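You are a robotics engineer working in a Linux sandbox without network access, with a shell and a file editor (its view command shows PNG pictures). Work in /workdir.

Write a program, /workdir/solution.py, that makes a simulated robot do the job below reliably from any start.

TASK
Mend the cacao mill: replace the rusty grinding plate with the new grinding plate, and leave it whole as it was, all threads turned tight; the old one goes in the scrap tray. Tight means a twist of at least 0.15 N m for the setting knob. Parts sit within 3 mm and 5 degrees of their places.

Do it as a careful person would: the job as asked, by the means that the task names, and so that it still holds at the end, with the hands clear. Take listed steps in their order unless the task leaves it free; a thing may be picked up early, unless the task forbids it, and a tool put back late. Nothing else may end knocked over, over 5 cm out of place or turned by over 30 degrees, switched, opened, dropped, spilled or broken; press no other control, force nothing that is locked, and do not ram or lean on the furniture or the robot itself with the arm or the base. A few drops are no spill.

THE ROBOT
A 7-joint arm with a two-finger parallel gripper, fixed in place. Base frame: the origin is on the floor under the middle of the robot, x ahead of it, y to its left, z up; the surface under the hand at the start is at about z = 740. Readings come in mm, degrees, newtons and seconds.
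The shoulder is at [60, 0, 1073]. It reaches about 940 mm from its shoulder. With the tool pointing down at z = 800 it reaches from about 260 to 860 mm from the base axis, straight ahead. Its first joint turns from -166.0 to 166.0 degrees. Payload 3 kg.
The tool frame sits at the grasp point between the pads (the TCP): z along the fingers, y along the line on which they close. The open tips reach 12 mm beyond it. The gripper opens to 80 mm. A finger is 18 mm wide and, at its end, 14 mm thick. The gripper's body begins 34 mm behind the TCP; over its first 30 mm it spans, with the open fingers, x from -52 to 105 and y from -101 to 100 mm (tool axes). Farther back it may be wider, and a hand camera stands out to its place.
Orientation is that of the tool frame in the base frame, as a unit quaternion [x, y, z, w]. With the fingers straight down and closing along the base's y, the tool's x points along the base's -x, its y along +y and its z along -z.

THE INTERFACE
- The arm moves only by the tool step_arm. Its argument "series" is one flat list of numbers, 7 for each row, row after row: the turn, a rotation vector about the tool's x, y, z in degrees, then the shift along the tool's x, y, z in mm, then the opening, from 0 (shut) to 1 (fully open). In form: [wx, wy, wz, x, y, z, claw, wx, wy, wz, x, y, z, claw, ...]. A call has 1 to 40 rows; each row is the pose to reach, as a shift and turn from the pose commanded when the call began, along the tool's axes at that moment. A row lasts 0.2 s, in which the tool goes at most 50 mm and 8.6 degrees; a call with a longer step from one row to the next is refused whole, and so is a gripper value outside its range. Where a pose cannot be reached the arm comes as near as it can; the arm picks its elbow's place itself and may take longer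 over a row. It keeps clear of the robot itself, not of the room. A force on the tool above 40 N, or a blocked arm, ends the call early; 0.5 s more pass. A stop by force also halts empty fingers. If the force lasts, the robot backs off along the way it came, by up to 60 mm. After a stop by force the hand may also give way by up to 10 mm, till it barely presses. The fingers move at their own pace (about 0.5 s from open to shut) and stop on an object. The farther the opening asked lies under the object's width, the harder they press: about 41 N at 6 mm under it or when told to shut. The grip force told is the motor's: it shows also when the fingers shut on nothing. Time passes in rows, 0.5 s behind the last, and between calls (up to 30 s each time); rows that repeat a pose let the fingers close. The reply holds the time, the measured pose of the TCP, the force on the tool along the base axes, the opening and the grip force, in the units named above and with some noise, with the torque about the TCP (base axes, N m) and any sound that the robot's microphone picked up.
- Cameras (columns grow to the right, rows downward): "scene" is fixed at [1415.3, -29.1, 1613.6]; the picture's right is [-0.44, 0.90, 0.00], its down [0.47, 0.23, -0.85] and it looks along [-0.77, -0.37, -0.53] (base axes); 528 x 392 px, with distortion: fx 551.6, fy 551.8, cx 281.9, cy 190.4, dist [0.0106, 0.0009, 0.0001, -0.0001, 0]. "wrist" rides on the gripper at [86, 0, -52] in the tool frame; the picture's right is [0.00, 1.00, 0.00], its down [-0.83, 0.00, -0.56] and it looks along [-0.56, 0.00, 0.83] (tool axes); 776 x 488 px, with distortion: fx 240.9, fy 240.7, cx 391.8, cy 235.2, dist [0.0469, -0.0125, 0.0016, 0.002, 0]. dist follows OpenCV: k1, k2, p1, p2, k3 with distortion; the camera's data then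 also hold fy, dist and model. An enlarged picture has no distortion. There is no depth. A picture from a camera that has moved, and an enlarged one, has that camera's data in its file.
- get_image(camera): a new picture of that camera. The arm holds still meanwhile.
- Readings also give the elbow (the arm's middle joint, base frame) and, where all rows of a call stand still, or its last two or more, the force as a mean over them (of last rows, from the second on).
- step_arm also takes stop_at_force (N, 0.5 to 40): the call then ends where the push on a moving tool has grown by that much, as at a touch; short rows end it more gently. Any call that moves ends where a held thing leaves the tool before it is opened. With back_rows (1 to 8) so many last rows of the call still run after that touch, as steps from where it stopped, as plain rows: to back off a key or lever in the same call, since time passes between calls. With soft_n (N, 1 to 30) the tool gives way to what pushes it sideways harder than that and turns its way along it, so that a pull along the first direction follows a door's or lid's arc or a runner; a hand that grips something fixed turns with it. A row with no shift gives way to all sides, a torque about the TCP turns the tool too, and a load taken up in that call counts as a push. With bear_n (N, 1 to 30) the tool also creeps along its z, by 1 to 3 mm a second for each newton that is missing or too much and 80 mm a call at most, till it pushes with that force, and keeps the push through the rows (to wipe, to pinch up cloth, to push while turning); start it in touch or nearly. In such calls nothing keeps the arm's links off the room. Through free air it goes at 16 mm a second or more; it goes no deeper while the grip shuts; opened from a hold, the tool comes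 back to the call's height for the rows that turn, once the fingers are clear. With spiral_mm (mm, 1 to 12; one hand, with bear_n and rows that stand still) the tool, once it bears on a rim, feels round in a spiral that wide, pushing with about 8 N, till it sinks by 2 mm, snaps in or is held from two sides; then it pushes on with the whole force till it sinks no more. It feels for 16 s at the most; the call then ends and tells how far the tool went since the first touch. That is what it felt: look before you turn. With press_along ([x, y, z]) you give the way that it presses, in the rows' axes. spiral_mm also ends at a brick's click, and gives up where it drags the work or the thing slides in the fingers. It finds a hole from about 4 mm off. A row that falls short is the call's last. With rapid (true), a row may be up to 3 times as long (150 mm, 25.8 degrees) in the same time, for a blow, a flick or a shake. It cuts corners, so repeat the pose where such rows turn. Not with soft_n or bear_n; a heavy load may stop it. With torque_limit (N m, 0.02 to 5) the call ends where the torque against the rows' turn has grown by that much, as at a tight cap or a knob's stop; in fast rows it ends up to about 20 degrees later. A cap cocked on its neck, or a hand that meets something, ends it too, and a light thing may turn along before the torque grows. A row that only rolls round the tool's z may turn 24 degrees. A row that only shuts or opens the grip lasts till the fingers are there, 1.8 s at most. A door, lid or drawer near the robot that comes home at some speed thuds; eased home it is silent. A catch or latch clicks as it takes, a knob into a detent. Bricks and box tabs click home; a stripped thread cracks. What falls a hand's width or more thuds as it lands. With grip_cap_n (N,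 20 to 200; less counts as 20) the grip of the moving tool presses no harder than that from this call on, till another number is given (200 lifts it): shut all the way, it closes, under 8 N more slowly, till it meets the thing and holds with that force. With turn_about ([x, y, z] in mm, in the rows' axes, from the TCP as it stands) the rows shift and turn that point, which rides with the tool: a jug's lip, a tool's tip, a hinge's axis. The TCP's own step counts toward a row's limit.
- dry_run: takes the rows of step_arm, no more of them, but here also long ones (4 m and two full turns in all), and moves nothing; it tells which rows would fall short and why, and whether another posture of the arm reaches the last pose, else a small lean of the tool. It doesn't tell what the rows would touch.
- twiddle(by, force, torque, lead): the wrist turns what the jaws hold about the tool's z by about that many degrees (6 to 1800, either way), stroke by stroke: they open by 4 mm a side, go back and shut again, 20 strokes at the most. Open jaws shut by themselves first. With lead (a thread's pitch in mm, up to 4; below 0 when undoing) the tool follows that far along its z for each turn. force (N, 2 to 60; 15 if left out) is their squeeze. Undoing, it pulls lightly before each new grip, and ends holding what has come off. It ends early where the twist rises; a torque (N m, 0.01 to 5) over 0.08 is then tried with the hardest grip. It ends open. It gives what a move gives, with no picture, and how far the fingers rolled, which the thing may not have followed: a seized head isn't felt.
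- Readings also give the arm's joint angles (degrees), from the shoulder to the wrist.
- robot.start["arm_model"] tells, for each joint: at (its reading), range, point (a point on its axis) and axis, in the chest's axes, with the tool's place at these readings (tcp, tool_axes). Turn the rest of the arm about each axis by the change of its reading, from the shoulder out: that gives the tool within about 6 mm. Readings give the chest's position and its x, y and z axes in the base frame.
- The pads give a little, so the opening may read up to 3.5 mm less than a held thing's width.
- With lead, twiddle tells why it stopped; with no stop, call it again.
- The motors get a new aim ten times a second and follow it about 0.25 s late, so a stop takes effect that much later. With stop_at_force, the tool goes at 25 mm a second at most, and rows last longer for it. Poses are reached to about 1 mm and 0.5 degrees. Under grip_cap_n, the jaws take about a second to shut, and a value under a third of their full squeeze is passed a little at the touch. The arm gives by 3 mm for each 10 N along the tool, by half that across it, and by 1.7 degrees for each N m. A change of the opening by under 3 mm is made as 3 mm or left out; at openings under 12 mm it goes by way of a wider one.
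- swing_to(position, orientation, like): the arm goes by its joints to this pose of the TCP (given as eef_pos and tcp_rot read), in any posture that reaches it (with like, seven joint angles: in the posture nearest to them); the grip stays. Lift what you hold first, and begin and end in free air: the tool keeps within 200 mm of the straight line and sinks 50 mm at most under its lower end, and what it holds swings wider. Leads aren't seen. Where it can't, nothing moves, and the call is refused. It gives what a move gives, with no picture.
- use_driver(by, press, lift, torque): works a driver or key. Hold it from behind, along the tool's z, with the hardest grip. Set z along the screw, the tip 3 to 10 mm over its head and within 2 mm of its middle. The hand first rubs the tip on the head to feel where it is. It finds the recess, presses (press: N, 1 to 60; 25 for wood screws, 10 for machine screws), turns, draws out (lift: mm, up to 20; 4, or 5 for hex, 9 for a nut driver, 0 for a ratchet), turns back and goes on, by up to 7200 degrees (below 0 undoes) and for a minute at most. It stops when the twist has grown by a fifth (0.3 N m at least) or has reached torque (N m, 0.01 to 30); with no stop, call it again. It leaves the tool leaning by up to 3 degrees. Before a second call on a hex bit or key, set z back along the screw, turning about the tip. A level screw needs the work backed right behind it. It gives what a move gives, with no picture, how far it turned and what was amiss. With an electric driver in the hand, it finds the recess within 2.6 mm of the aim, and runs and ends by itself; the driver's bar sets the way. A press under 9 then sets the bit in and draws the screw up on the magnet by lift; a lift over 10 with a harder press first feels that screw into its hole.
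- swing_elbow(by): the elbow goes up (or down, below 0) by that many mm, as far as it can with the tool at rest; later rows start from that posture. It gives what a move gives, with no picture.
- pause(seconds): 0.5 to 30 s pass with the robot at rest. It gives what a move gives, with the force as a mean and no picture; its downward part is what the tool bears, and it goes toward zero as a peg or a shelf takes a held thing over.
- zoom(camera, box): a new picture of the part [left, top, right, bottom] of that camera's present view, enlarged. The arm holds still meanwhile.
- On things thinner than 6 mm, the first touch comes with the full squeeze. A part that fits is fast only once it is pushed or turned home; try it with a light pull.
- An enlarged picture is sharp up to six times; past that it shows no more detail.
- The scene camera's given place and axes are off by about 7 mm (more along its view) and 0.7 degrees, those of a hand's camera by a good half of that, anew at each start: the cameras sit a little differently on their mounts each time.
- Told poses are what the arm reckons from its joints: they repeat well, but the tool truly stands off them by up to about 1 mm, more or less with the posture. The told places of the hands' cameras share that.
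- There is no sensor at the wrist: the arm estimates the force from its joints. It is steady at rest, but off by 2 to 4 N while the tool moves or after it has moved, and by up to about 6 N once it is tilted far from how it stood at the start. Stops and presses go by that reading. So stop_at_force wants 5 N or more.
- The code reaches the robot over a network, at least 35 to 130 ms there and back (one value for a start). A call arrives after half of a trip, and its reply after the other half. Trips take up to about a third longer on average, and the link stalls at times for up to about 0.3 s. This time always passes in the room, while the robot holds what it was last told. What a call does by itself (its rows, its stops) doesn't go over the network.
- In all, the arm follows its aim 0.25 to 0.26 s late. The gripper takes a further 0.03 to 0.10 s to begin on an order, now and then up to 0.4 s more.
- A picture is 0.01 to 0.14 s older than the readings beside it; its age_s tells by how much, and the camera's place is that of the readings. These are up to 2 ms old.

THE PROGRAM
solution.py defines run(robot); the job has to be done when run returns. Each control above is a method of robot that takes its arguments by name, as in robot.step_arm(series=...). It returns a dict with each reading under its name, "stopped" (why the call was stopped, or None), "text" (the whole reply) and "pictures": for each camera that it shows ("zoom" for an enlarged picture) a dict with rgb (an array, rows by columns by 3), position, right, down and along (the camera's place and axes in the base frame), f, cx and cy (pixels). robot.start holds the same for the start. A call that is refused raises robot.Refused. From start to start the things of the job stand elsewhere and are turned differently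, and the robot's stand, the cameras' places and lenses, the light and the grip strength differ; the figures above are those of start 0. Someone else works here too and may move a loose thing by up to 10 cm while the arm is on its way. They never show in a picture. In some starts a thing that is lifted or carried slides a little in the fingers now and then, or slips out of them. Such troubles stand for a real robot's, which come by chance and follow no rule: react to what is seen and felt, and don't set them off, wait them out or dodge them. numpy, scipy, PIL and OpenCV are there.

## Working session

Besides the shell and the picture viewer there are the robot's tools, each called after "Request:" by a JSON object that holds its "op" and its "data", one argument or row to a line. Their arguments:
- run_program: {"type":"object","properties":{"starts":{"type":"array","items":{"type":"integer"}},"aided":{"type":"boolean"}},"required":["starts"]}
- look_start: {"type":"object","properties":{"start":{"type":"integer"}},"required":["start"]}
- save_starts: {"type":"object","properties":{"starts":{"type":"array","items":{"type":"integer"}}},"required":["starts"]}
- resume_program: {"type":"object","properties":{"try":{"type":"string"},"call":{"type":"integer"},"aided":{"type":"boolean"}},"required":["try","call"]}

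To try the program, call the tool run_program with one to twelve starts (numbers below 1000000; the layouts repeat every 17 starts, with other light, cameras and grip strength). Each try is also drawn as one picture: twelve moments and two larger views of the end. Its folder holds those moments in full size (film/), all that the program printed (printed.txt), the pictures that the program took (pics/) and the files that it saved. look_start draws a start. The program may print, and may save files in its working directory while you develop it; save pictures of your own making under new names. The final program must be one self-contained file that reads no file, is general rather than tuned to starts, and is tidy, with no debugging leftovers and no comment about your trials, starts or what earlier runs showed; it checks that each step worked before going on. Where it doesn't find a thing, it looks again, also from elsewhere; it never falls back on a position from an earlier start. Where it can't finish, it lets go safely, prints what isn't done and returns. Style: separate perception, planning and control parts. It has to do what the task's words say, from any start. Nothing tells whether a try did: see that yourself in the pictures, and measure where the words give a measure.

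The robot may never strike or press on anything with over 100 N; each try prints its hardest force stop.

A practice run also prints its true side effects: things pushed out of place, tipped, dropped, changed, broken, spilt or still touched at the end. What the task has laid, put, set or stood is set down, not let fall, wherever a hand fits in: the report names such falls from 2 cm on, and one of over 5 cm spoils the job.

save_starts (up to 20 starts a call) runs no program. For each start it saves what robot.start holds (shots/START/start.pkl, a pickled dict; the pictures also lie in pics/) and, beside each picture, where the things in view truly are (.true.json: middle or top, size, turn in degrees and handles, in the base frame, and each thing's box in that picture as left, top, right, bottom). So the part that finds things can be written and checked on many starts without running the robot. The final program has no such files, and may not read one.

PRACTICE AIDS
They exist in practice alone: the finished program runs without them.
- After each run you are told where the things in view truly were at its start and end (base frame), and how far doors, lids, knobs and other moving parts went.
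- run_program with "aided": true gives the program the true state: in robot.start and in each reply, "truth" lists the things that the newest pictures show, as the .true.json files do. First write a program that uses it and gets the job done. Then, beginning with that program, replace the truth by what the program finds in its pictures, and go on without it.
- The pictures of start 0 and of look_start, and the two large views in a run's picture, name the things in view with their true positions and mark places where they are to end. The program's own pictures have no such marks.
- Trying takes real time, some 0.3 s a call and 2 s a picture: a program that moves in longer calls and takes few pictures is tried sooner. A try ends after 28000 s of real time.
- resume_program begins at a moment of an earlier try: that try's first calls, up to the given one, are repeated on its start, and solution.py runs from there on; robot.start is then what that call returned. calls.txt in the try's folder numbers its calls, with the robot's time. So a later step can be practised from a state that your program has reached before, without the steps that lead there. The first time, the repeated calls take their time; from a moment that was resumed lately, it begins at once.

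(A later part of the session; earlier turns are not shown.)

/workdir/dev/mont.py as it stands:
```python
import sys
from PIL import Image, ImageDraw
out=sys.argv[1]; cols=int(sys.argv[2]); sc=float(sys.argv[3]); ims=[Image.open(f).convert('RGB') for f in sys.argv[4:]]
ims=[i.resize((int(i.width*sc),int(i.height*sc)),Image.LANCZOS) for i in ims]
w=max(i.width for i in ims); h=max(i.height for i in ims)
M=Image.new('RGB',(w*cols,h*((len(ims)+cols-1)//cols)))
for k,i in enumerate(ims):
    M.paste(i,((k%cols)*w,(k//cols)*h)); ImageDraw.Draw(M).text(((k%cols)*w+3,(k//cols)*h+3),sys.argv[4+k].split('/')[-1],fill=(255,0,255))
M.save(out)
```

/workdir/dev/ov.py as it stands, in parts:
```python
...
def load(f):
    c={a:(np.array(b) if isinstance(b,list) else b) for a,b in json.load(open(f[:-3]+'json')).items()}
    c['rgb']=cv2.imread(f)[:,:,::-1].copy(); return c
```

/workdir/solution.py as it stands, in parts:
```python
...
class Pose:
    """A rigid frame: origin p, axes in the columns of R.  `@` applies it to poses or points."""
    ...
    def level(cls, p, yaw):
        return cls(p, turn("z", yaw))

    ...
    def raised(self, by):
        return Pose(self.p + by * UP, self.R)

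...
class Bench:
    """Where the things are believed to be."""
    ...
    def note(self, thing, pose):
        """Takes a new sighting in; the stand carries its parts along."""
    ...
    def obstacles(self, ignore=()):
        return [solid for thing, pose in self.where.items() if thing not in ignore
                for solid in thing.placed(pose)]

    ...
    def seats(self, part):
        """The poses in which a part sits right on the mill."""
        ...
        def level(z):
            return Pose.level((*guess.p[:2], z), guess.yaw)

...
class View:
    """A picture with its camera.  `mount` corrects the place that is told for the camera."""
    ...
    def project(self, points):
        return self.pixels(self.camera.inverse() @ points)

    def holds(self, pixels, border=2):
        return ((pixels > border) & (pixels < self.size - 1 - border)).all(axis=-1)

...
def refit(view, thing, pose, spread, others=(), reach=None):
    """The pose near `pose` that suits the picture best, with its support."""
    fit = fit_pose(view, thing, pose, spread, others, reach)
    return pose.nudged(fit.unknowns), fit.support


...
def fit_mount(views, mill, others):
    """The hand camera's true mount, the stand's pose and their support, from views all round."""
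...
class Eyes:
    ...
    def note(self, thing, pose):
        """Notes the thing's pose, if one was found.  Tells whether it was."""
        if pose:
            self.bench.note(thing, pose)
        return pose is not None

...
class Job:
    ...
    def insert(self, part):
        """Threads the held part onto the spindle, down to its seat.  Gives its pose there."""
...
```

```bash
cd /workdir && cat dev/src/20_perception.py
```

```text
# =================================================================================================
# Perception: things are spotted by their colours, and measured by laying their outlines on the
# edges in an enlarged picture.  A fit's `support` is the share of the outline that is borne out.
# =================================================================================================

class View:
    """A picture with its camera.  `mount` corrects the place that is told for the camera."""

    def __init__(self, picture, mount=Pose(), near=(), cast=(0, 0)):
        axes = np.column_stack([picture["right"], picture["down"], picture["along"]])
        self.camera = Pose(picture["position"], Rotation.from_matrix(axes).as_matrix()) @ mount
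        self.focal = np.array([picture["f"], picture.get("fy", picture["f"])])
        self.centre = np.array([picture["cx"], picture["cy"]])
        self.distortion = np.array(picture.get("dist", np.zeros(5)), float)
        self.rgb = picture["rgb"]
        self.size = np.array(self.rgb.shape[1::-1])
        self.near = list(near)      # solids of the hand that are in the way
        self.cast = cast            # the camera's tint, to be taken off the hues

    def pixels(self, local):
        """Where points, given in the camera's frame, appear."""
        x, y = np.moveaxis(local[..., :2] / np.maximum(local[..., 2:], 1e-3), -1, 0)
        k1, k2, p1, p2, _ = self.distortion
        r2 = np.minimum(x * x + y * y, 4.0)
        bulge = 1 + k1 * r2 + k2 * r2 * r2
        bent = [x * bulge + 2 * p1 * x * y + p2 * (r2 + 2 * x * x),
                y * bulge + 2 * p2 * x * y + p1 * (r2 + 2 * y * y)]
        return np.stack(bent, axis=-1) * self.focal + self.centre

    def project(self, points):
        return self.pixels(self.camera.inverse() @ points)

    def holds(self, pixels, border=2):
        return ((pixels > border) & (pixels < self.size - 1 - border)).all(axis=-1)

    def hides(self, points, solids):
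        """Which points have the hand or one of the solids between them and the camera."""
        sight = (self.camera.p - points)[:, None]
        by_point = points[:, None] + np.linspace(0, 14.5, 60)[:, None] ** 2 * unit(sight)
        by_camera = self.camera.p - np.linspace(0, 0.5, 25)[:, None] * sight
        hidden = np.zeros(len(points), bool)
        for solid in (*solids, *self.near):
            hidden[~hidden] = solid.distance(by_point[~hidden]).min(axis=1) < -0.05
        for solid in self.near:
            hidden[~hidden] = solid.distance(by_camera[~hidden]).min(axis=1) < 1.0
        return hidden

    def colours(self, points):
        """The tones at rows of points, and whether each point is in sight."""
        local = self.camera.inverse() @ points
        pixels = self.pixels(local)
        shown = self.holds(pixels) & (local[..., 2] > 25)
        shown &= self.sample(self.hand_mask, pixels) == 0
        return self.sample(self.tones, pixels) - np.float32([0, *self.cast]), shown

    def share_seen(self, points, solids=()):
        _, shown = self.colours(points[None])
        return (shown[0] & ~self.hides(points, solids)).mean()

    def hue(self, points):
        """The usual hue at the points that are in sight."""
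        tones, shown = self.colours(points[None])
        return np.median((tones[shown] if shown.any() else tones[0])[:, 1:], axis=0)

    def shows_wood(self, points, tolerance):
        """For rows of points: whether each one shows bare wood, and whether it is in sight."""
        tones, shown = self.colours(points)
        return shown & (np.linalg.norm(tones[..., 1:] - WOOD, axis=-1) < tolerance), shown

    @staticmethod
    def sample(image, pixels):
        pixels = pixels.astype(np.float32)
        return cv2.remap(image, pixels[..., 0], pixels[..., 1], cv2.INTER_LINEAR,
                         borderMode=cv2.BORDER_REPLICATE)

    def hand_mask(self):
        mask = np.zeros(self.rgb.shape[:2], np.uint8)
        for solid in self.near:
            local = self.camera.inverse() @ solid.corners()
            pixels = local[:, :2] / np.maximum(local[:, 2:], 3) * self.focal + self.centre
            cv2.fillConvexPoly(mask, cv2.convexHull(pixels.round().astype(np.int32)), 1)
        return mask

    def tones(self):
        """Lightness and two hues, as logarithms, so that shade leaves the hues alone."""
        logs = cv2.GaussianBlur(np.log(self.rgb.astype(np.float32) + 15), (0, 0), 1.1)
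        return logs @ np.float32([[1 / 3, 1, 0], [1 / 3, -1, -1], [1 / 3, 0, 1]])

    def slopes(self):
        """How the tones change along the picture's x and y."""
        weighted = self.tones * np.float32([1.0, 1.8, 1.5])
        return [cv2.Sobel(weighted, -1, *order, scale=1 / 8) for order in ((1, 0), (0, 1))]

    def edges_near(self, across, pixels):
        """A map of the edges that lie square to a direction, spread by so many pixels."""
        by_x, by_y = self.slopes
        cos, sin, _ = np.float32(heading(across))
        rise = np.linalg.norm(by_x * cos + by_y * sin, axis=-1)
        along = np.linalg.norm(by_y * cos - by_x * sin, axis=-1)
        strength = np.maximum(rise - 1.5 * along - 0.008, 0)
        strength = cv2.GaussianBlur(strength / (strength + 0.02), (0, 0), 1.0)
        strength = cv2.dilate(strength, np.ones((round(1.5 * pixels),) * 2))
        return cv2.GaussianBlur(strength, (0, 0), pixels / 2)


class Trace:
    """The picture's edges that run beside the expected outline of a thing."""

    PEAKS = 5       # the edges that are kept for each point of the outline

    def __init__(self, view, thing, local, others, reach):
        """`local` is the thing's pose in the camera's frame; `reach` how far to look, in mm."""
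        pose = view.camera @ local
        points, tangents = thing.outline(local.inverse().p)
        seen = view.holds(view.pixels(local @ points)) & ((local @ points)[:, 2] > 25)
        seen[seen] = ~view.hides(pose @ points[seen], [*thing.placed(pose), *others])
        self.view, self.points, tangents = view, points[seen], tangents[seen]
        self.base = view.pixels(local @ self.points)
        along = unit(view.pixels(local @ (self.points + 0.1 * tangents)) - self.base)
        self.normals = along[:, ::-1] * [1, -1]
        self.scale = view.focal[0] / (local @ self.points)[:, 2]     # pixels for a mm
        self.peaks = self.strengths = np.zeros((0, self.PEAKS))
        if reach and seen.any():
            self.find_peaks(along, reach)

    def find_peaks(self, along, reach):
        half = math.ceil(reach * self.scale.max()) + 5
        steps = np.arange(-half, half + 1.0)
        across = self.base[:, None] + steps[:, None] * self.normals[:, None]
        by_x, by_y = (sum(self.view.sample(slope, across + side * along[:, None])
                          for side in (-2, 0, 2)) / 3 for slope in self.view.slopes)
        rise, skew = (np.linalg.norm(by_x * way[:, None, :1] + by_y * way[:, None, 1:], axis=-1)
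                      for way in (self.normals, along))
        sharp = rise - cv2.morphologyEx(rise, cv2.MORPH_OPEN, np.ones((1, 11), np.uint8))
        left, middle, right = rise[:, :-2], rise[:, 1:-1], rise[:, 2:]
        is_peak = (middle > left) & (middle >= right)
        strength = np.maximum(sharp - skew - 0.004, 0)[:, 1:-1] * is_peak
        place = steps[1:-1] + 0.5 * (right - left) / np.maximum(2 * middle - left - right, 1e-6)
        strongest = np.argsort(-strength, axis=1)[:, :self.PEAKS]
        strength = np.take_along_axis(strength, strongest, axis=1)
        self.peaks = np.take_along_axis(place, strongest, axis=1) / self.scale[:, None]
        self.strengths = strength / (strength + 0.02)

    def offsets(self, local):
        """How far each outline point moves across the outline, in mm, for another pose."""
        moved = self.view.pixels(local @ self.points) - self.base
        return (moved * self.normals).sum(axis=1) / self.scale


class Fit:
    """Finds the unknowns that lay the outlines of things on the edges in the pictures.

    A sighting is (view, thing, other solids, place), where place(unknowns) gives the thing's
    pose in the camera's frame.  `spread` tells how large each unknown may be.  With `reach`, the
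    edges are first searched that far from the outline.
    """

    def __init__(self, sightings, spread, first=None, reach=None):
        self.sightings, self.spread = sightings, np.maximum(spread, 0.01)
        self.unknowns = np.zeros(len(spread)) if first is None else np.array(first, float)
        self.support = 0.0
        if reach and self.trace(reach):
            self.search(reach)
        for width in (0.9, 0.4):
            if self.trace(4 * width + 1):
                change, self.support = self.refine(np.zeros(len(spread)), (1.5 * width, width))
                self.unknowns = self.unknowns + change

    def trace(self, reach):
        """Gathers the edges near the outlines as they lie now.  Tells whether there are enough."""
        traces, slopes = [], []
        for view, thing, others, place in self.sightings:
            trace = Trace(view, thing, place(self.unknowns), others, reach)
            traces.append(trace)
            slopes.append(np.column_stack([trace.offsets(place(self.unknowns + step)) / 0.05
                                           for step in 0.05 * np.eye(len(self.spread))]))
        self.slopes = np.vstack(slopes)
        self.peaks = np.vstack([trace.peaks for trace in traces])
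        self.strengths = np.vstack([trace.strengths for trace in traces])
        self.pixel = np.concatenate([1 / trace.scale for trace in traces])[:, None]
        return len(self.peaks) >= 20

    def agreement(self, changes, width):
        """For each change, outline point and peak: how well the peak agrees, and its miss."""
        miss = self.peaks - (changes @ self.slopes.T)[..., None]
        variance = width ** 2 + 0.5 * self.pixel ** 2
        return self.strengths * np.exp(-0.5 * miss ** 2 / variance), miss

    def search(self, reach):
        """Tries changes all over the spread, and follows the best few home."""
        changes = np.random.default_rng(0).uniform(-1, 1, (1500, len(self.spread))) * self.spread
        changes[:300] *= np.linspace(0, 1, 300)[:, None]
        width = max(0.6, reach / 10)
        scores = np.concatenate([self.agreement(part, width)[0].max(axis=2).mean(axis=1)
                                 for part in np.split(changes, 15)])
        change, _ = best(self.refine(changes[k], (width, 0.7 * width, 0.5))
                         for k in np.argsort(-scores)[:12])
        self.unknowns = self.unknowns + change

    def refine(self, change, widths):
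        """Improves a change by robust least squares.  Gives it with its support."""
        prior = np.diag(1 / self.spread ** 2)
        for width in np.repeat(widths, 4):
            agreement, miss = self.agreement(change, width)
            shares = agreement ** 2
            pull = (shares * miss).sum(axis=1) / (shares.sum(axis=1) + 1e-12)
            variance = width ** 2 + self.pixel[:, 0] ** 2
            weighted = self.slopes.T * agreement.max(axis=1) * 0.3 / variance
            change = change + np.linalg.solve(weighted @ self.slopes + prior,
                                              weighted @ pull - prior @ (self.unknowns + change))
        return change, float(self.agreement(change, 0.45)[0].max(axis=1).mean())


def best(findings):
    """Of (finding, score) pairs, the one that scores highest."""
    return max(findings, key=lambda finding: finding[1], default=(None, 0.0))


def fit_pose(view, thing, pose, spread, others, reach=None):
    back = view.camera.inverse()
    return Fit([(view, thing, others, lambda x: back @ pose.nudged(x))], spread, reach=reach)


def refit(view, thing, pose, spread, others=(), reach=None):
    """The pose near `pose` that suits the picture best, with its support."""
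    fit = fit_pose(view, thing, pose, spread, others, reach)
    return pose.nudged(fit.unknowns), fit.support


def refit_loosely(view, thing, pose, others):
    """Like refit, for a thing that may be off and tilted any way."""
    return refit(view, thing, pose, (8, 8, 8, 7, 7, 7 if thing.symmetry else 0), others, reach=9)


def best_turn(view, thing, poses, others):
    """Like refit, for a thing that may be turned any way about its axis from any of the poses."""
    spread, findings = (1, 1, 1, 0, 3 if thing is CRANK else 0, 8), []
    for pose, yaw in itertools.product(poses, np.arange(0, thing.symmetry, 10)):
        turned = pose.spun(wrap(yaw, thing.symmetry))
        fit = fit_pose(view, thing, turned, spread, others)
        evidence = (fit.support - 0.3) * math.sqrt(len(fit.peaks))
        findings.append(((turned.nudged(fit.unknowns), fit.support), evidence))
    return best(findings)[0]


def rummage(view, thing, poses, others):
    """Like refit, for a thing that lies near any of many poses and is mostly in sight."""
    middle, back = poses[0] @ thing.middle, view.camera.inverse()
    sketch = replace(thing, edges=[edge[::2] for edge in thing.edges])
    shifts = grid(np.zeros(3), 12 + 0.4 * np.ptp(thing.bounds[:, 0]), 2.5)
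    offsets = view.project(middle + shifts) - view.project(middle)
    scale = view.focal[0] / (back @ middle)[2]
    maps = np.array([view.edges_near(15 * k, 2 * scale) for k in range(12)])
    tries = []
    for pose in poses:
        trace = Trace(view, sketch, back @ pose, (), reach=0)
        ways = np.round(np.degrees(np.arctan2(*trace.normals.T[::-1])) / 15).astype(int) % 12
        x, y = np.clip(trace.base + offsets[:, None], 0, view.size - 1).astype(int).T
        scores = (maps[ways[:, None], y, x] - 0.2).sum(axis=0) / math.sqrt(len(x) + 20)
        tries.append((scores.max(), pose.shifted(shifts[scores.argmax()])))
    tries.sort(key=lambda attempt: -attempt[0])
    likely = [pose for _, pose in tries[:200] if looks_right(view, thing, pose)][:16]
    outline = dots(*thing.edges, count=60)
    return best((pose, support * min(1, 0.25 + view.share_seen(pose @ outline, others)))
                for pose, support in (refit_loosely(view, thing, pose, others) for pose in likely))


def looks_right(view, thing, pose):
    """Whether the colours bear a pose out: a plate's face, the hopper's wall, the knob's ends."""
    if thing in PLATES:
        _, face, _ = thing.marks[0]
        is_rusty = view.hue(pose @ face)[0] > 0.15
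        return is_rusty == (thing is OLD_PLATE)
    if thing in (RUNNER, TOPPLED) and pose.tilt > 30:
        return view.hue(pose @ dots(ring(28, 50)))[0] > COPPER[0] / 3
    facing = pose.R[:, 2] @ unit(view.camera.p - pose.p)
    if thing is KNOB and abs(facing) > 0.5:
        end = pose @ dots(ring(9, KNOB.bounds[1, 2] if facing > 0 else 0))
        is_brass = view.hue(end)[1] < BRASS[1] / 2
        return is_brass == (facing < 0)
    return True


def likeness(view, marks, centres, yaw):
    """How well the colours suit the marks, for a level thing at each of the centres."""
    total = np.zeros(len(centres))
    for hue, inside, outside in marks:
        points = np.vstack([inside, outside]) @ turn("z", -yaw)
        tones, shown = view.colours(centres[:, None] + points)
        off = np.linalg.norm(tones[..., -len(hue):] - hue, axis=-1)
        off = np.where(shown, off, np.median(off, axis=1, keepdims=True))
        has = np.sort(off[:, :len(inside)])[:, len(inside) // 4:]
        lacks = np.sort(off[:, len(inside):])[:, :len(outside) * 3 // 4]
        total += (lacks.mean(axis=1) - has.mean(axis=1)) * (shown.mean(axis=1) > 0.5)
    return total


def spot(view, marks, centres, yaws=(0,), count=4, allowed=lambda centres, yaw: True):
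    """The likeliest level poses among the centres and yaws, each with its likeness."""
    centres = centres[view.holds(view.project(centres), -60)]
    if len(centres) == 0:
        return []
    scores = np.array([likeness(view, marks, centres, yaw) * allowed(centres, yaw) for yaw in yaws])
    turns, scores = scores.argmax(axis=0), scores.max(axis=0)
    found = []
    while len(found) < count and scores.max() > 0:
        k = int(scores.argmax())
        found.append((Pose.level(centres[k], yaws[turns[k]]), float(scores[k])))
        scores[np.linalg.norm(centres - centres[k], axis=1) < 25] = 0
    return found


def blob(hue, radius):
    """The marks of a round patch."""
    return [(hue, dots(ring(0.35 * radius, 12, step=1), ring(0.7 * radius, 12, step=1)),
             dots(ring(radius + 16, 12)))]


def spot_mill(view, centres, least=0.45):
    """The rough pose of the whole mill, by its green stand and red knob; or None."""
    lift = KNOB.seat * UP
    marks = STAND.marks + [(hue, has + lift, lacks + lift) for hue, has, lacks in KNOB.marks]
    pose, score = best(spot(view, marks, centres, range(0, 90, 10), count=1))
    return pose if score > least else None


def spot_crank_turn(view, mill):
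    """Roughly how the crank on the mill is turned against the stand."""
    hubs = grid(mill.p + CRANK.seat * UP, 10, 5)
    crank, _ = best(spot(view, CRANK.marks, hubs, range(0, 360, 5)))
    return crank.yaw - mill.yaw if crank else 0.0


def spot_leaflet(view, mill, before=None):
    """The pose of the leaflet that stands facing the mill; or None."""
    def faces_mill(centres, yaw):
        across, ahead, _ = ((mill.p - centres) @ turn("z", yaw)).T
        return (ahead > 100) & (np.abs(across) < 300)

    def fitted(guess):
        pose, support = refit(view, LEAFLET, guess, (30, 30, 1, 2, 0, 10), reach=45)
        return pose, support * view.share_seen(pose @ dots(*LEAFLET.edges, count=100))

    centres = grid(mill.p - BOARD_THICKNESS * UP, 480, 15)
    spotted = spot(view, LEAFLET.marks, centres, range(0, 360, 10), allowed=faces_mill)
    guesses = [guess for guess, _ in spotted]
    if before:
        guesses.append(Pose.level(before.p, before.yaw))
    pose, support = best(map(fitted, guesses))
    return pose if support > 0.35 else None


def colour_cast(view, mill):
    """The camera's tint, from the wood round the mill."""
    return view.hue(mill @ dots(square(95, 0), count=60)) + view.cast - WOOD


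def board_edges(views, mill):
    """The edges of the rectangle of bare wood that the mill stands on.

    The views vote, since the crank's wooden handle covers another spot in each of them.
    """
    ticks = np.arange(-600, 601, 4)
    points = mill @ np.dstack([*np.meshgrid(ticks, ticks), np.zeros((len(ticks),) * 2)])
    votes, voters = np.sum([view.shows_wood(points, 0.07) for view in views], axis=0)
    wood = cv2.morphologyEx(np.uint8(votes > voters / 3), cv2.MORPH_OPEN, np.ones((5, 5), np.uint8))
    _, patches = cv2.connectedComponents(wood)
    beside = patches[(patches > 0) & (np.linalg.norm(points - mill.p, axis=-1) < 150)]
    if len(beside) == 0:
        raise Trouble("the work board is not in sight")
    patch = np.float32(points[patches == np.bincount(beside).argmax()][:, :2])
    return ConvexHull(cv2.boxPoints(cv2.minAreaRect(patch))).equations


def fit_mount(views, mill, others):
    """The hand camera's true mount, the stand's pose and their support, from views all round."""
    rows, shifts = [], []
    for view in views:
        pose, support = refit(view, STAND, mill, (14, 14, 14, 0, 0, 3), others, reach=20)
        rows.append(support ** 2 * np.c_[-view.camera.R, np.eye(3)[:, :2]])
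        shifts.append(support ** 2 * (pose.p - mill.p))
    rough = np.linalg.lstsq(np.vstack(rows), np.concatenate(shifts), rcond=None)[0]
    mill = mill.shifted([*rough[3:], 0])

    def stand(x):
        return mill.nudged([*x[6:9], 0, 0, x[9]])

    def sighting(view):
        return view, STAND, others, lambda x: view.camera.nudged(x[:6]).inverse() @ stand(x)

    fit = Fit([sighting(view) for view in views], spread=[5, 5, 5, 0.6, 0.6, 0.6, 10, 10, 1, 3],
              first=[*rough[:3]] + [0] * 7)
    return Pose().nudged(fit.unknowns[:6]), stand(fit.unknowns), fit.support


def hand_solids(tool, opening):
    """The fingers and the gripper's body, as far as they block the hand camera's sight."""
    solids = [Box((-30, -101, -100), (22, 101, -33), tool)]
    for side in (-1, 1):
        finger = tool @ Pose((0, side * opening / 2, 0), np.diag([1, side, 1]))
        solids += [Box((-10, -1, -12), (11, 16, 13), finger),
                   Box((-12, 5, -22), (12, 28, 0), finger),
                   Box((-12, 14, -40), (14, 45, -15), finger)]
    return solids


class Eyes:
    """Takes pictures and finds things in them."""

    FAIRLY_SURE, SURE, VERY_SURE = 0.35, 0.45, 0.55     # supports

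    def __init__(self, robot, arm, bench):
        self.robot, self.arm, self.bench = robot, arm, bench
        self.lens = View(robot.start["pictures"]["wrist"])
        self.told = arm.pose.inverse() @ self.lens.camera   # the hand's camera in the tool frame
        self.mount, self.cast = Pose(), (0, 0)

    def view(self, picture, with_load=True):
        arm = self.arm
        near = hand_solids(arm.pose, arm.opening)
        if arm.held and with_load:
            near += arm.held.placed(arm.pose @ arm.hold)
        return View(picture, self.mount, near, self.cast)

    def scene(self):
        return View(self.robot.get_image(camera="scene")["pictures"]["scene"])

    def wide(self):
        return self.view(self.robot.get_image(camera="wrist")["pictures"]["wrist"])

    def close(self, thing, pose, slack, any_turn=False):
        """An enlarged picture of the thing at the pose, with `slack` mm to spare round it."""
        low, high = thing.bounds + [[-slack], [slack]]
        if any_turn:
            low, high = np.r_[-high[0], -high[0], low[2]], np.r_[high[0], high[0], high[2]]
        corners = Box(low, high, pose).corners()
        camera, size = self.arm.pose @ self.told @ self.mount, self.lens.size
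        pixels = np.clip(self.lens.pixels(camera.inverse() @ corners), 0, size)
        half = size / 2 * np.clip((np.ptp(pixels, axis=0) / size).max() * 0.9, 1 / 6, 0.98)
        middle = np.clip((pixels.min(axis=0) + pixels.max(axis=0)) / 2, half, size - half)
        box = [int(side) for side in (*(middle - half), *(middle + half))]
        picture = self.robot.zoom(camera="wrist", box=box)["pictures"]["zoom"]
        return self.view(picture, with_load=thing is not self.arm.held)

    def measure(self, thing, guesses, slack, any_turn=False, least=SURE):
        """The thing's pose, if it is within about `slack` mm of one of the guesses; else None."""
        view = self.close(thing, guesses[0], slack, any_turn)
        others = self.bench.obstacles(ignore=(RUNNER if thing is HOPPER else thing,))
        findings = []
        for guess in guesses:
            rock = 5 if guess.tilt > UPRIGHT else 0
            rise = 4 if rock or len(guesses) > 1 else 1
            spread = (slack, slack, 0 if thing is STAND else rise,
                      rock, 4 if thing is CRANK else rock, 7 if thing.symmetry else 0)
            findings.append(refit(view, thing, guess, spread, others, reach=1.6 * slack))
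        pose, support = best(findings)
        if any_turn and thing in (*PLATES, RUNNER, CRANK):
            threaded = guesses if len(guesses) > 1 and self.bench.on_spindle(guesses[0]) else []
            pose, support = best_turn(view, thing, [pose, *threaded], others)
        if thing in (TRAY, STAND):
            least = self.FAIRLY_SURE
        return pose if support > least and looks_right(view, thing, pose) else None

    def measure_fallen(self, part, guess, any_way=False):
        """The pose of a fallen part that lies about as guessed, or any way round there; or None."""
        bench, view = self.bench, self.close(part, guess, 30 if any_way else 10, any_way)
        others = bench.obstacles(ignore=(part,))
        if any_way:
            pose, support = best(rummage(view, shape, bench.tumbles(shape, guess.p), others)
                                 for shape in ((RUNNER, TOPPLED) if part is RUNNER else (part,)))
        else:
            shape = TOPPLED if bench.is_toppled(part) else part
            pose, support = refit_loosely(view, shape, guess, others)
        least = self.VERY_SURE if any_way else self.SURE
        if support < least or not looks_right(view, part, pose):
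            return None

        # The knob's outline tells its distance poorly, but it has to lie on something.
        sight = unit(pose.p - view.camera.p)
        slide = (bench.floor(pose @ part.middle) - part.bottom(pose)) / min(sight[2], -0.1)
        return pose.shifted(slide * sight) if part is KNOB and abs(slide) < 9 else pose

    def note(self, thing, pose):
        """Notes the thing's pose, if one was found.  Tells whether it was."""
        if pose:
            self.bench.note(thing, pose)
        return pose is not None

    def confirm(self, thing, slack=6, any_turn=False):
        """Measures a thing where it is believed to be.  Tells whether it is there."""
        guess = self.bench.where[thing]
        if thing in self.bench.fallen:
            return self.note(thing, self.measure_fallen(thing, guess))
        return self.note(thing, self.measure(thing, [guess], slack, any_turn))

    def search(self, thing, near, radius):
        """Looks for a thing on the spindle and round `near`.  Tells whether it is found."""
        bench, view = self.bench, self.wide()
        shows_turn, fallen = thing in (STAND, TRAY, CRANK), thing in bench.fallen
        step = max(5, radius / 70, thing.bounds[1, 1] / 8)
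        centres = grid(np.r_[near[:2], bench.level], radius, step)
        centres = centres[bench.margins(centres).min(axis=1) > -120]
        others = bench.obstacles(ignore=bench.mill if thing is STAND else (thing,))

        def likely(marks, yaws=(0,)):
            return [guess for guess, _ in spot(view, marks, centres, yaws, count=12)
                    if not view.hides(guess.p[None] + 15 * UP, others)[0]]

        guesses = likely(thing.marks, range(0, int(thing.symmetry), 10) if shows_turn else (0,))[:4]
        before = bench.where.get(thing, Pose())
        if thing.seat and apart(before.p, bench.where[STAND].p) < 60:
            guesses.insert(0, Pose.level(bench.where[STAND].p, before.yaw))
        elif thing in (STAND, TRAY) and thing in bench.where:
            guesses.insert(0, before)
        for guess in guesses:
            turned = wrap(guess.yaw - before.yaw, thing.symmetry) if shows_turn else 0
            rests = bench.rests(thing, Pose.level(guess.p, before.yaw + turned))
            least = self.VERY_SURE if fallen and not bench.on_spindle(guess) else self.SURE
            pose = self.measure(thing, rests, 12, any_turn=True, least=least)
            if pose and view.holds(view.project(pose @ thing.middle), 20):
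                return self.note(thing, pose)
        return fallen and any(self.note(thing, self.measure_fallen(thing, guess, any_way=True))
                              for patch in thing.blobs for guess in likely(blob(*patch))[:2])

    def hopper(self, about):
        """The hopper's pose, straight or cocked on the runner's collar; or None."""
        return self.measure(HOPPER, [about] + [about @ cocked for cocked in COCKED], 4)

    def held_part(self):
        """How the held part sits in the fingers now, or None if that can't be made out."""
        part, hold = self.arm.held, self.arm.hold
        view = self.close(part, self.arm.pose @ hold, 8)
        back, others = (self.told @ self.mount).inverse(), self.bench.obstacles()

        def slid(x):
            return Pose().nudged((*x[:3], 0, x[3], 0)) @ hold.spun(x[4])

        def fitted(pitch):
            spread = (6, 1.5, 6, pitch, 3 if part in PLATES else 0)
            return Fit([(view, part, others, lambda x: back @ slid(x))], spread, reach=12)

        straight, pitched = fitted(0), fitted(14)
        fit = pitched if pitched.support > straight.support + 0.04 else straight
        centred = fit.unknowns * (1, 0, 1, 1, 1)    # the fingers keep it in their middle
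        return slid(centred) if fit.support > self.SURE else None

    def is_bare(self, part, pose):
        """Whether the board is free where the part is to stand."""
        bench, view = self.bench, self.wide()
        points = np.vstack([grid(pose @ (x, y, 0), radius + 15, 5)
                            for x, y, radius in part.footprint])
        wood, shown = view.shows_wood(points[None], 0.15)
        shown &= ~view.hides(points, bench.obstacles()) & (bench.margins(points).min(axis=-1) > 6)
        return (shown & ~wood).sum() <= 0.1 * shown.sum()
```

```bash
cd /workdir && ls runs/065_start615/pics | grep png | tr '\n' ' '; P=runs/065_start615/pics; python3 dev/mont.py /tmp/hop615.png 3 0.55 $P/263_zoom.png $P/264_zoom.png $P/271_zoom.png $P/275_zoom.png $P/277_zoom.png $P/278_zoom.png $P/286_zoom.png $P/287_zoom.png $P/288_zoom.png $P/290_zoom.png $P/298_zoom.png $P/309_zoom.png $P/310_zoom.png $P/320_zoom.png $P/323_zoom.png
```

```text
000_scene.png 000_wrist.png 001_scene.png 004_wrist.png 005_zoom.png 008_wrist.png 009_zoom.png 012_wrist.png 013_zoom.png 015_wrist.png 016_zoom.png 019_wrist.png 020_zoom.png 024_wrist.png 025_wrist.png 027_zoom.png 028_wrist.png 030_zoom.png 031_wrist.png 032_zoom.png 035_zoom.png 040_zoom.png 050_zoom.png 064_zoom.png 076_zoom.png 084_zoom.png 097_zoom.png 105_zoom.png 117_zoom.png 126_zoom.png 128_wrist.png 129_zoom.png 136_zoom.png 139_zoom.png 143_zoom.png 152_zoom.png 154_wrist.png 155_zoom.png 162_zoom.png 164_zoom.png 173_zoom.png 180_zoom.png 182_wrist.png 183_zoom.png 190_zoom.png 192_zoom.png 201_zoom.png 209_zoom.png 211_zoom.png 212_zoom.png 219_zoom.png 222_zoom.png 227_zoom.png 236_zoom.png 238_zoom.png 239_zoom.png 247_zoom.png 249_zoom.png 250_zoom.png 256_zoom.png 263_zoom.png 264_zoom.png 267_zoom.png 271_zoom.png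 275_zoom.png 277_zoom.png 278_zoom.png 286_zoom.png 287_zoom.png 288_zoom.png 290_zoom.png 298_zoom.png 307_zoom.png 309_zoom.png 310_zoom.png 320_zoom.png 323_zoom.png 331_zoom.png 339_zoom.png 341_zoom.png 342_zoom.png 352_zoom.png 363_zoom.png 374_zoom.png 386_zoom.png 397_zoom.png 405_zoom.png 416_zoom.png 426_zoom.png 428_zoom.png 429_zoom.png 
```

View /tmp/hop615.png

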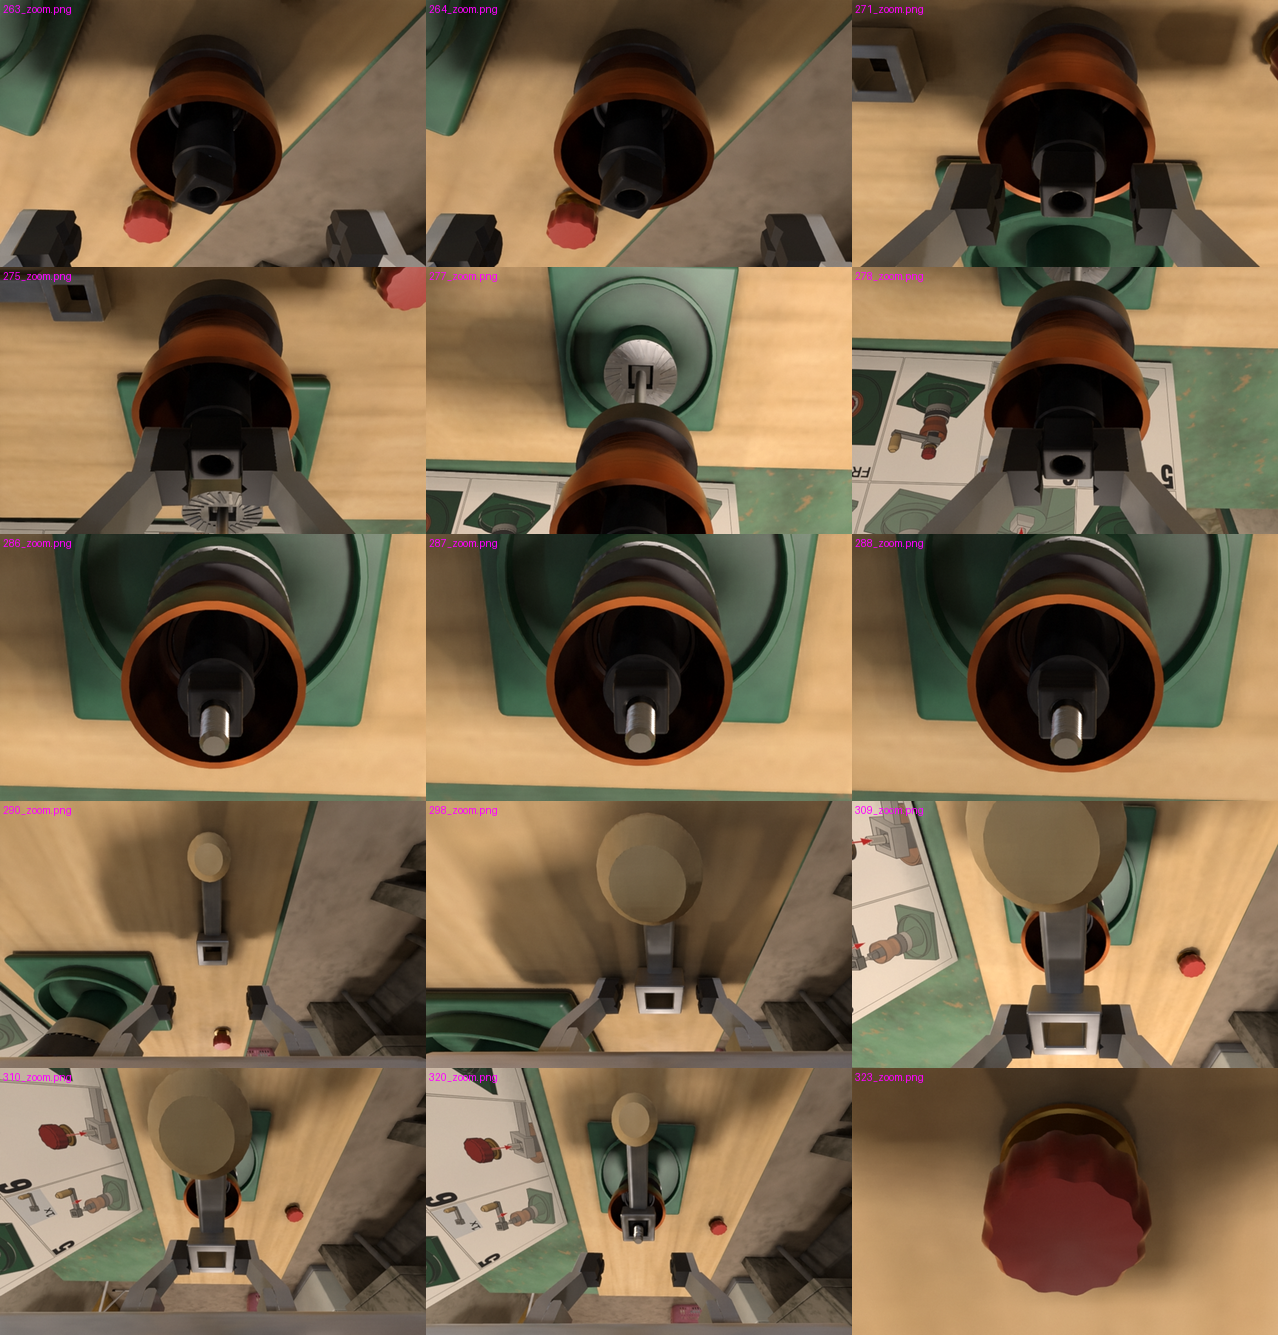

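```bash
cd /workdir && cat runs/065_start615/pics/288_zoom.json; echo; cat dev/replay.py | head -60; ls runs/064_start600 runs/064_start611; ls runs/065_start61*/pics | wc -l
```

```text
{"position": [731.4, 189.6, 1047.6], "right": [0.6846, 0.729, 0.0019], "down": [0.6002, -0.5651, 0.566], "along": [0.4137, -0.3864, -0.8244], "f": 1251.3, "cx": 428.7, "cy": 467.1, "age_s": 0.03}
"""replays recorded runs through the clean sources; reports the first command that differs"""
import sys,glob,pickle,os,io,contextlib,traceback,numpy as np,cv2,types
from multiprocessing import Pool
def unpack(r): return {**r,'pictures':{c:dict(p,rgb=cv2.imdecode(p['rgb'],1)) for c,p in r['pictures'].items()}}
class Differs(BaseException): pass
def same(a,b):
    if isinstance(a,dict): return a.keys()==b.keys() and all(same(a[k],b[k]) for k in a)
    if isinstance(a,str): return a==b
    a,b=np.array(a,float),np.array(b,float); return a.shape==b.shape and np.abs(a-b).max()<2e-2
def one(d):
    S=types.ModuleType('S'); sys.modules['S']=S; exec(compile(''.join(open(f).read() for f in sorted(glob.glob('/workdir/dev/src/*.py'))),'sol','exec'),S.__dict__)
    start,rec=pickle.load(open(d+'/rec.pkl','rb')); i=[0]
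    class R:
        class Refused(Exception): pass
        def __getattr__(s,n):
            def f(**k):
                if i[0]>=len(rec): raise Differs('extra call')
                m,kk,r=rec[i[0]]; i[0]+=1
                if m!=n or not same(k,kk): raise Differs(f'{m} vs {n} at t={r.get("t")} '+str({a:np.round(v,2)[-7:] if isinstance(v,list) else v for a,v in kk.items()})+str({a:np.round(v,2)[-7:] if isinstance(v,list) else v for a,v in k.items()})+' <- '+' '.join(x.name for x in traceback.extract_stack()[-9:-1]))
                r=unpack(r); r.pop('truth',0); return r
            return f
    r=R(); r.start=unpack(start); r.start.pop('truth',0); out=io.StringIO()
    try:
        with contextlib.redirect_stdout(out): S.run(r)
        res='same' if i[0]==len(rec) else 'ENDED EARLY '+out.getvalue()[-300:]
    except Differs as e: res='DIFFERS '+str(e)
    except Exception: res=traceback.format_exc()
    return f'{d[-12:]} {i[0]}/{len(rec)} {res}'
if __name__=='__main__':
    ds=[d for p in sys.argv[1:] for d in sorted(glob.glob(f'/workdir/runs/{p}*')) if os.path.exists(d+'/rec.pkl')]
    with Pool(2) as P:
        for l in P.imap(one,ds): print(l,flush=True)
runs/064_start600:
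calls.txt
film.png
printed.txt
solution.py

runs/064_start611:
calls.txt
film.png
printed.txt
solution.py
1087
```

```bash
cd /workdir && cat > dev/hopoff.py <<'EOF'
"""hopper offset from the spindle axis, from a try's saved pictures"""
import sys, glob, json, numpy as np
from PIL import Image
sys.path.insert(0,'/workdir')
import solution as S
def pic(f):
    p=json.load(open(f[:-4]+'.json')); p['rgb']=np.array(Image.open(f).convert('RGB')); return p
def main(d,x,y,yaw):
    fs=sorted(glob.glob(d+'/pics/*_zoom.png'))
    stand=S.Pose.level((x,y,752),yaw)
    b=S.Bench(); b.where[S.STAND]=stand
    for part in (S.OLD_PLATE,S.RUNNER,S.CRANK,S.KNOB): b.note(part,b.seats(part)[0])
    cal=[S.View(pic(f)) for f in fs[:6]]
    cal=[v for v in cal if abs(np.linalg.norm(v.camera.p-stand.p)-300)<110][-4:] if False else cal[1:5]
    mount,stand,sup=S.fit_mount(cal,stand,b.obstacles(ignore=(S.STAND,)))
    print(d[-8:],'stand',stand.p.round(1),'support',round(sup,2))
    seat=stand.raised(62)
    for f in fs[5:]:
        v=S.View(pic(f),mount)
        px=v.project(seat@np.array([[0,0,56.]]))
        dist=np.linalg.norm(v.camera.p-seat@np.array([0,0,56.]))
        if not v.holds(px,40)[0] or dist>260: continue
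        h,s=S.refit(v,S.HOPPER,seat,(4,4,0.3,0,0,0),[],reach=6)
        if s>0.55:
            h2,s2=S.refit(v,S.HOPPER,h,(3,3,2,5,5,0),[],reach=4)
            off=(h.p-seat.p)[:2]
            print('  ',f[-12:-9],'rim off',off.round(2),'=%.2f'%np.linalg.norm(off),'sup %.2f'%s,'| free: tilt %.1f dz %.1f sup %.2f'%(h2.tilt,h2.p[2]-seat.p[2],s2))
for a in [('615',793,133,-135),('612',605,-467,-180),('613',783,95,90),('614',645,369,-45),('616',793,133,-135)]:
    main('/workdir/runs/065_start'+a[0],*a[1:])
EOF
python3 dev/hopoff.py; rm -rf __pycache__
```

```text
start615 stand [793.3 131.9 752.8] support 0.64
   143 rim off [ 0.02 -0.36] =0.36 sup 0.56 | free: tilt 0.2 dz -0.0 sup 0.55
   164 rim off [-0.15 -0.65] =0.67 sup 0.88 | free: tilt 0.3 dz 1.0 sup 0.90
   173 rim off [ 0.64 -0.71] =0.96 sup 0.72 | free: tilt 0.1 dz 0.5 sup 0.73
   286 rim off [ 1.52 -2.76] =3.15 sup 0.92 | free: tilt 0.3 dz 0.6 sup 0.93
   287 rim off [ 1.54 -2.71] =3.12 sup 0.92 | free: tilt 0.3 dz 0.6 sup 0.93
   288 rim off [ 1.55 -2.72] =3.13 sup 0.92 | free: tilt 0.2 dz 0.6 sup 0.93
   309 rim off [ 1.53 -2.3 ] =2.77 sup 0.59 | free: tilt 0.7 dz -0.1 sup 0.58
   341 rim off [ 1.55 -2.2 ] =2.70 sup 0.57 | free: tilt 0.1 dz 0.4 sup 0.57
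start612 stand [ 604.8 -466.3  752.3] support 0.72
   161 rim off [-0.26  0.18] =0.32 sup 0.55 | free: tilt 0.1 dz 0.0 sup 0.55
   179 rim off [-0.16  1.04] =1.05 sup 0.91 | free: tilt 0.1 dz 0.8 sup 0.92
   187 rim off [-0.23  1.17] =1.19 sup 0.72 | free: tilt 0.1 dz 0.5 sup 0.72
   306 rim off [0.19 0.52] =0.55 sup 0.91 | free: tilt 0.1 dz 0.8 sup 0.93
   307 rim off [0.18 0.54] =0.57 sup 0.91 | free: tilt 0.1 dz 0.9 sup 0.93
   308 rim off [0.18 0.54] =0.57 sup 0.91 | free: tilt 0.1 dz 0.9 sup 0.93
   329 rim off [0.16 0.07] =0.17 sup 0.59 | free: tilt 0.7 dz 0.1 sup 0.60
   330 rim off [-0.16  0.06] =0.17 sup 0.55 | free: tilt 0.7 dz -0.4 sup 0.56
   340 rim off [0.33 0.3 ] =0.45 sup 0.57 | free: tilt 1.0 dz -0.3 sup 0.58
   358 rim off [0.37 0.69] =0.78 sup 0.57 | free: tilt 0.7 dz 0.2 sup 0.57
start613 stand [781.6  93.5 752.4] support 0.69
   131 rim off [-0.81 -0.11] =0.82 sup 0.60 | free: tilt 0.3 dz -0.2 sup 0.60
   138 rim off [-0.83 -0.11] =0.84 sup 0.61 | free: tilt 0.2 dz -0.2 sup 0.61
   140 rim off [-0.82 -0.1 ] =0.83 sup 0.58 | free: tilt 0.2 dz -0.2 sup 0.58
   145 rim off [-0.34 -0.51] =0.61 sup 0.63 | free: tilt 0.4 dz 0.1 sup 0.63
   150 rim off [-0.33 -0.5 ] =0.60 sup 0.68 | free: tilt 0.2 dz 0.2 sup 0.68
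   160 rim off [-0.27 -0.92] =0.96 sup 0.58 | free: tilt 0.5 dz 0.1 sup 0.58
   166 rim off [-0.23 -0.87] =0.90 sup 0.57 | free: tilt 0.9 dz 0.7 sup 0.58
   207 rim off [-0.36 -0.3 ] =0.47 sup 0.56 | free: tilt 0.7 dz -0.2 sup 0.56
   214 rim off [-0.2  -0.03] =0.21 sup 0.66 | free: tilt 0.2 dz 0.1 sup 0.67
   232 rim off [-0.41 -0.27] =0.49 sup 0.90 | free: tilt 0.4 dz 0.4 sup 0.90
   241 rim off [-0.39 -0.05] =0.40 sup 0.74 | free: tilt 0.2 dz -0.1 sup 0.74
   411 rim off [-0.83 -0.26] =0.86 sup 0.91 | free: tilt 0.4 dz 0.2 sup 0.91
   412 rim off [-0.9  -0.28] =0.94 sup 0.90 | free: tilt 0.4 dz 0.2 sup 0.91
   413 rim off [-0.92 -0.24] =0.95 sup 0.91 | free: tilt 0.4 dz 0.2 sup 0.91
   431 rim off [-0.68 -0.41] =0.79 sup 0.75 | free: tilt 0.6 dz -0.2 sup 0.76
   443 rim off [-0.42  0.9 ] =1.00 sup 0.56 | free: tilt 0.7 dz -0.2 sup 0.57
   453 rim off [-0.86  1.  ] =1.32 sup 0.56 | free: tilt 1.4 dz 0.2 sup 0.58
   493 rim off [-0.7   0.58] =0.91 sup 0.60 | free: tilt 0.6 dz -0.7 sup 0.62
start614 stand [646.7 368.1 752.7] support 0.73
   131 rim off [-0.05  0.54] =0.55 sup 0.61 | free: tilt 0.5 dz -0.1 sup 0.62
   135 rim off [0.33 0.54] =0.64 sup 0.73 | free: tilt 0.3 dz 0.1 sup 0.73
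   156 rim off [-0.41  0.84] =0.94 sup 0.92 | free: tilt 0.2 dz 0.1 sup 0.92
   160 rim off [-0.77  0.98] =1.25 sup 0.74 | free: tilt 0.1 dz -0.0 sup 0.73
   279 rim off [0.54 0.59] =0.80 sup 0.91 | free: tilt 0.2 dz 0.5 sup 0.91
   280 rim off [0.5 0.6] =0.78 sup 0.91 | free: tilt 0.2 dz 0.4 sup 0.91
   281 rim off [0.52 0.61] =0.80 sup 0.91 | free: tilt 0.2 dz 0.4 sup 0.91
   295 rim off [0.35 0.55] =0.65 sup 0.81 | free: tilt 0.3 dz -0.1 sup 0.81
   304 rim off [-0.48  1.  ] =1.11 sup 0.65 | free: tilt 0.5 dz -0.1 sup 0.65
   316 rim off [-0.4  1. ] =1.07 sup 0.71 | free: tilt 0.2 dz 0.2 sup 0.71
   382 rim off [-0.53 -0.05] =0.53 sup 0.57 | free: tilt 0.2 dz -0.2 sup 0.56
   393 rim off [-0.82 -0.38] =0.90 sup 0.58 | free: tilt 0.2 dz -0.1 sup 0.57
start616 stand [793.2 131.7 751.9] support 0.66
   158 rim off [-0.03 -0.02] =0.04 sup 0.88 | free: tilt 0.4 dz 0.7 sup 0.89
   167 rim off [0.35 0.16] =0.39 sup 0.76 | free: tilt 0.2 dz 0.3 sup 0.77
   264 rim off [ 0.31 -0.96] =1.01 sup 0.91 | free: tilt 0.2 dz 0.4 sup 0.91
   265 rim off [ 0.32 -0.97] =1.02 sup 0.91 | free: tilt 0.2 dz 0.4 sup 0.91
   266 rim off [ 0.33 -0.99] =1.04 sup 0.91 | free: tilt 0.2 dz 0.4 sup 0.91
   314 rim off [-0.04 -0.68] =0.68 sup 0.56 | free: tilt 0.4 dz -0.1 sup 0.57
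```

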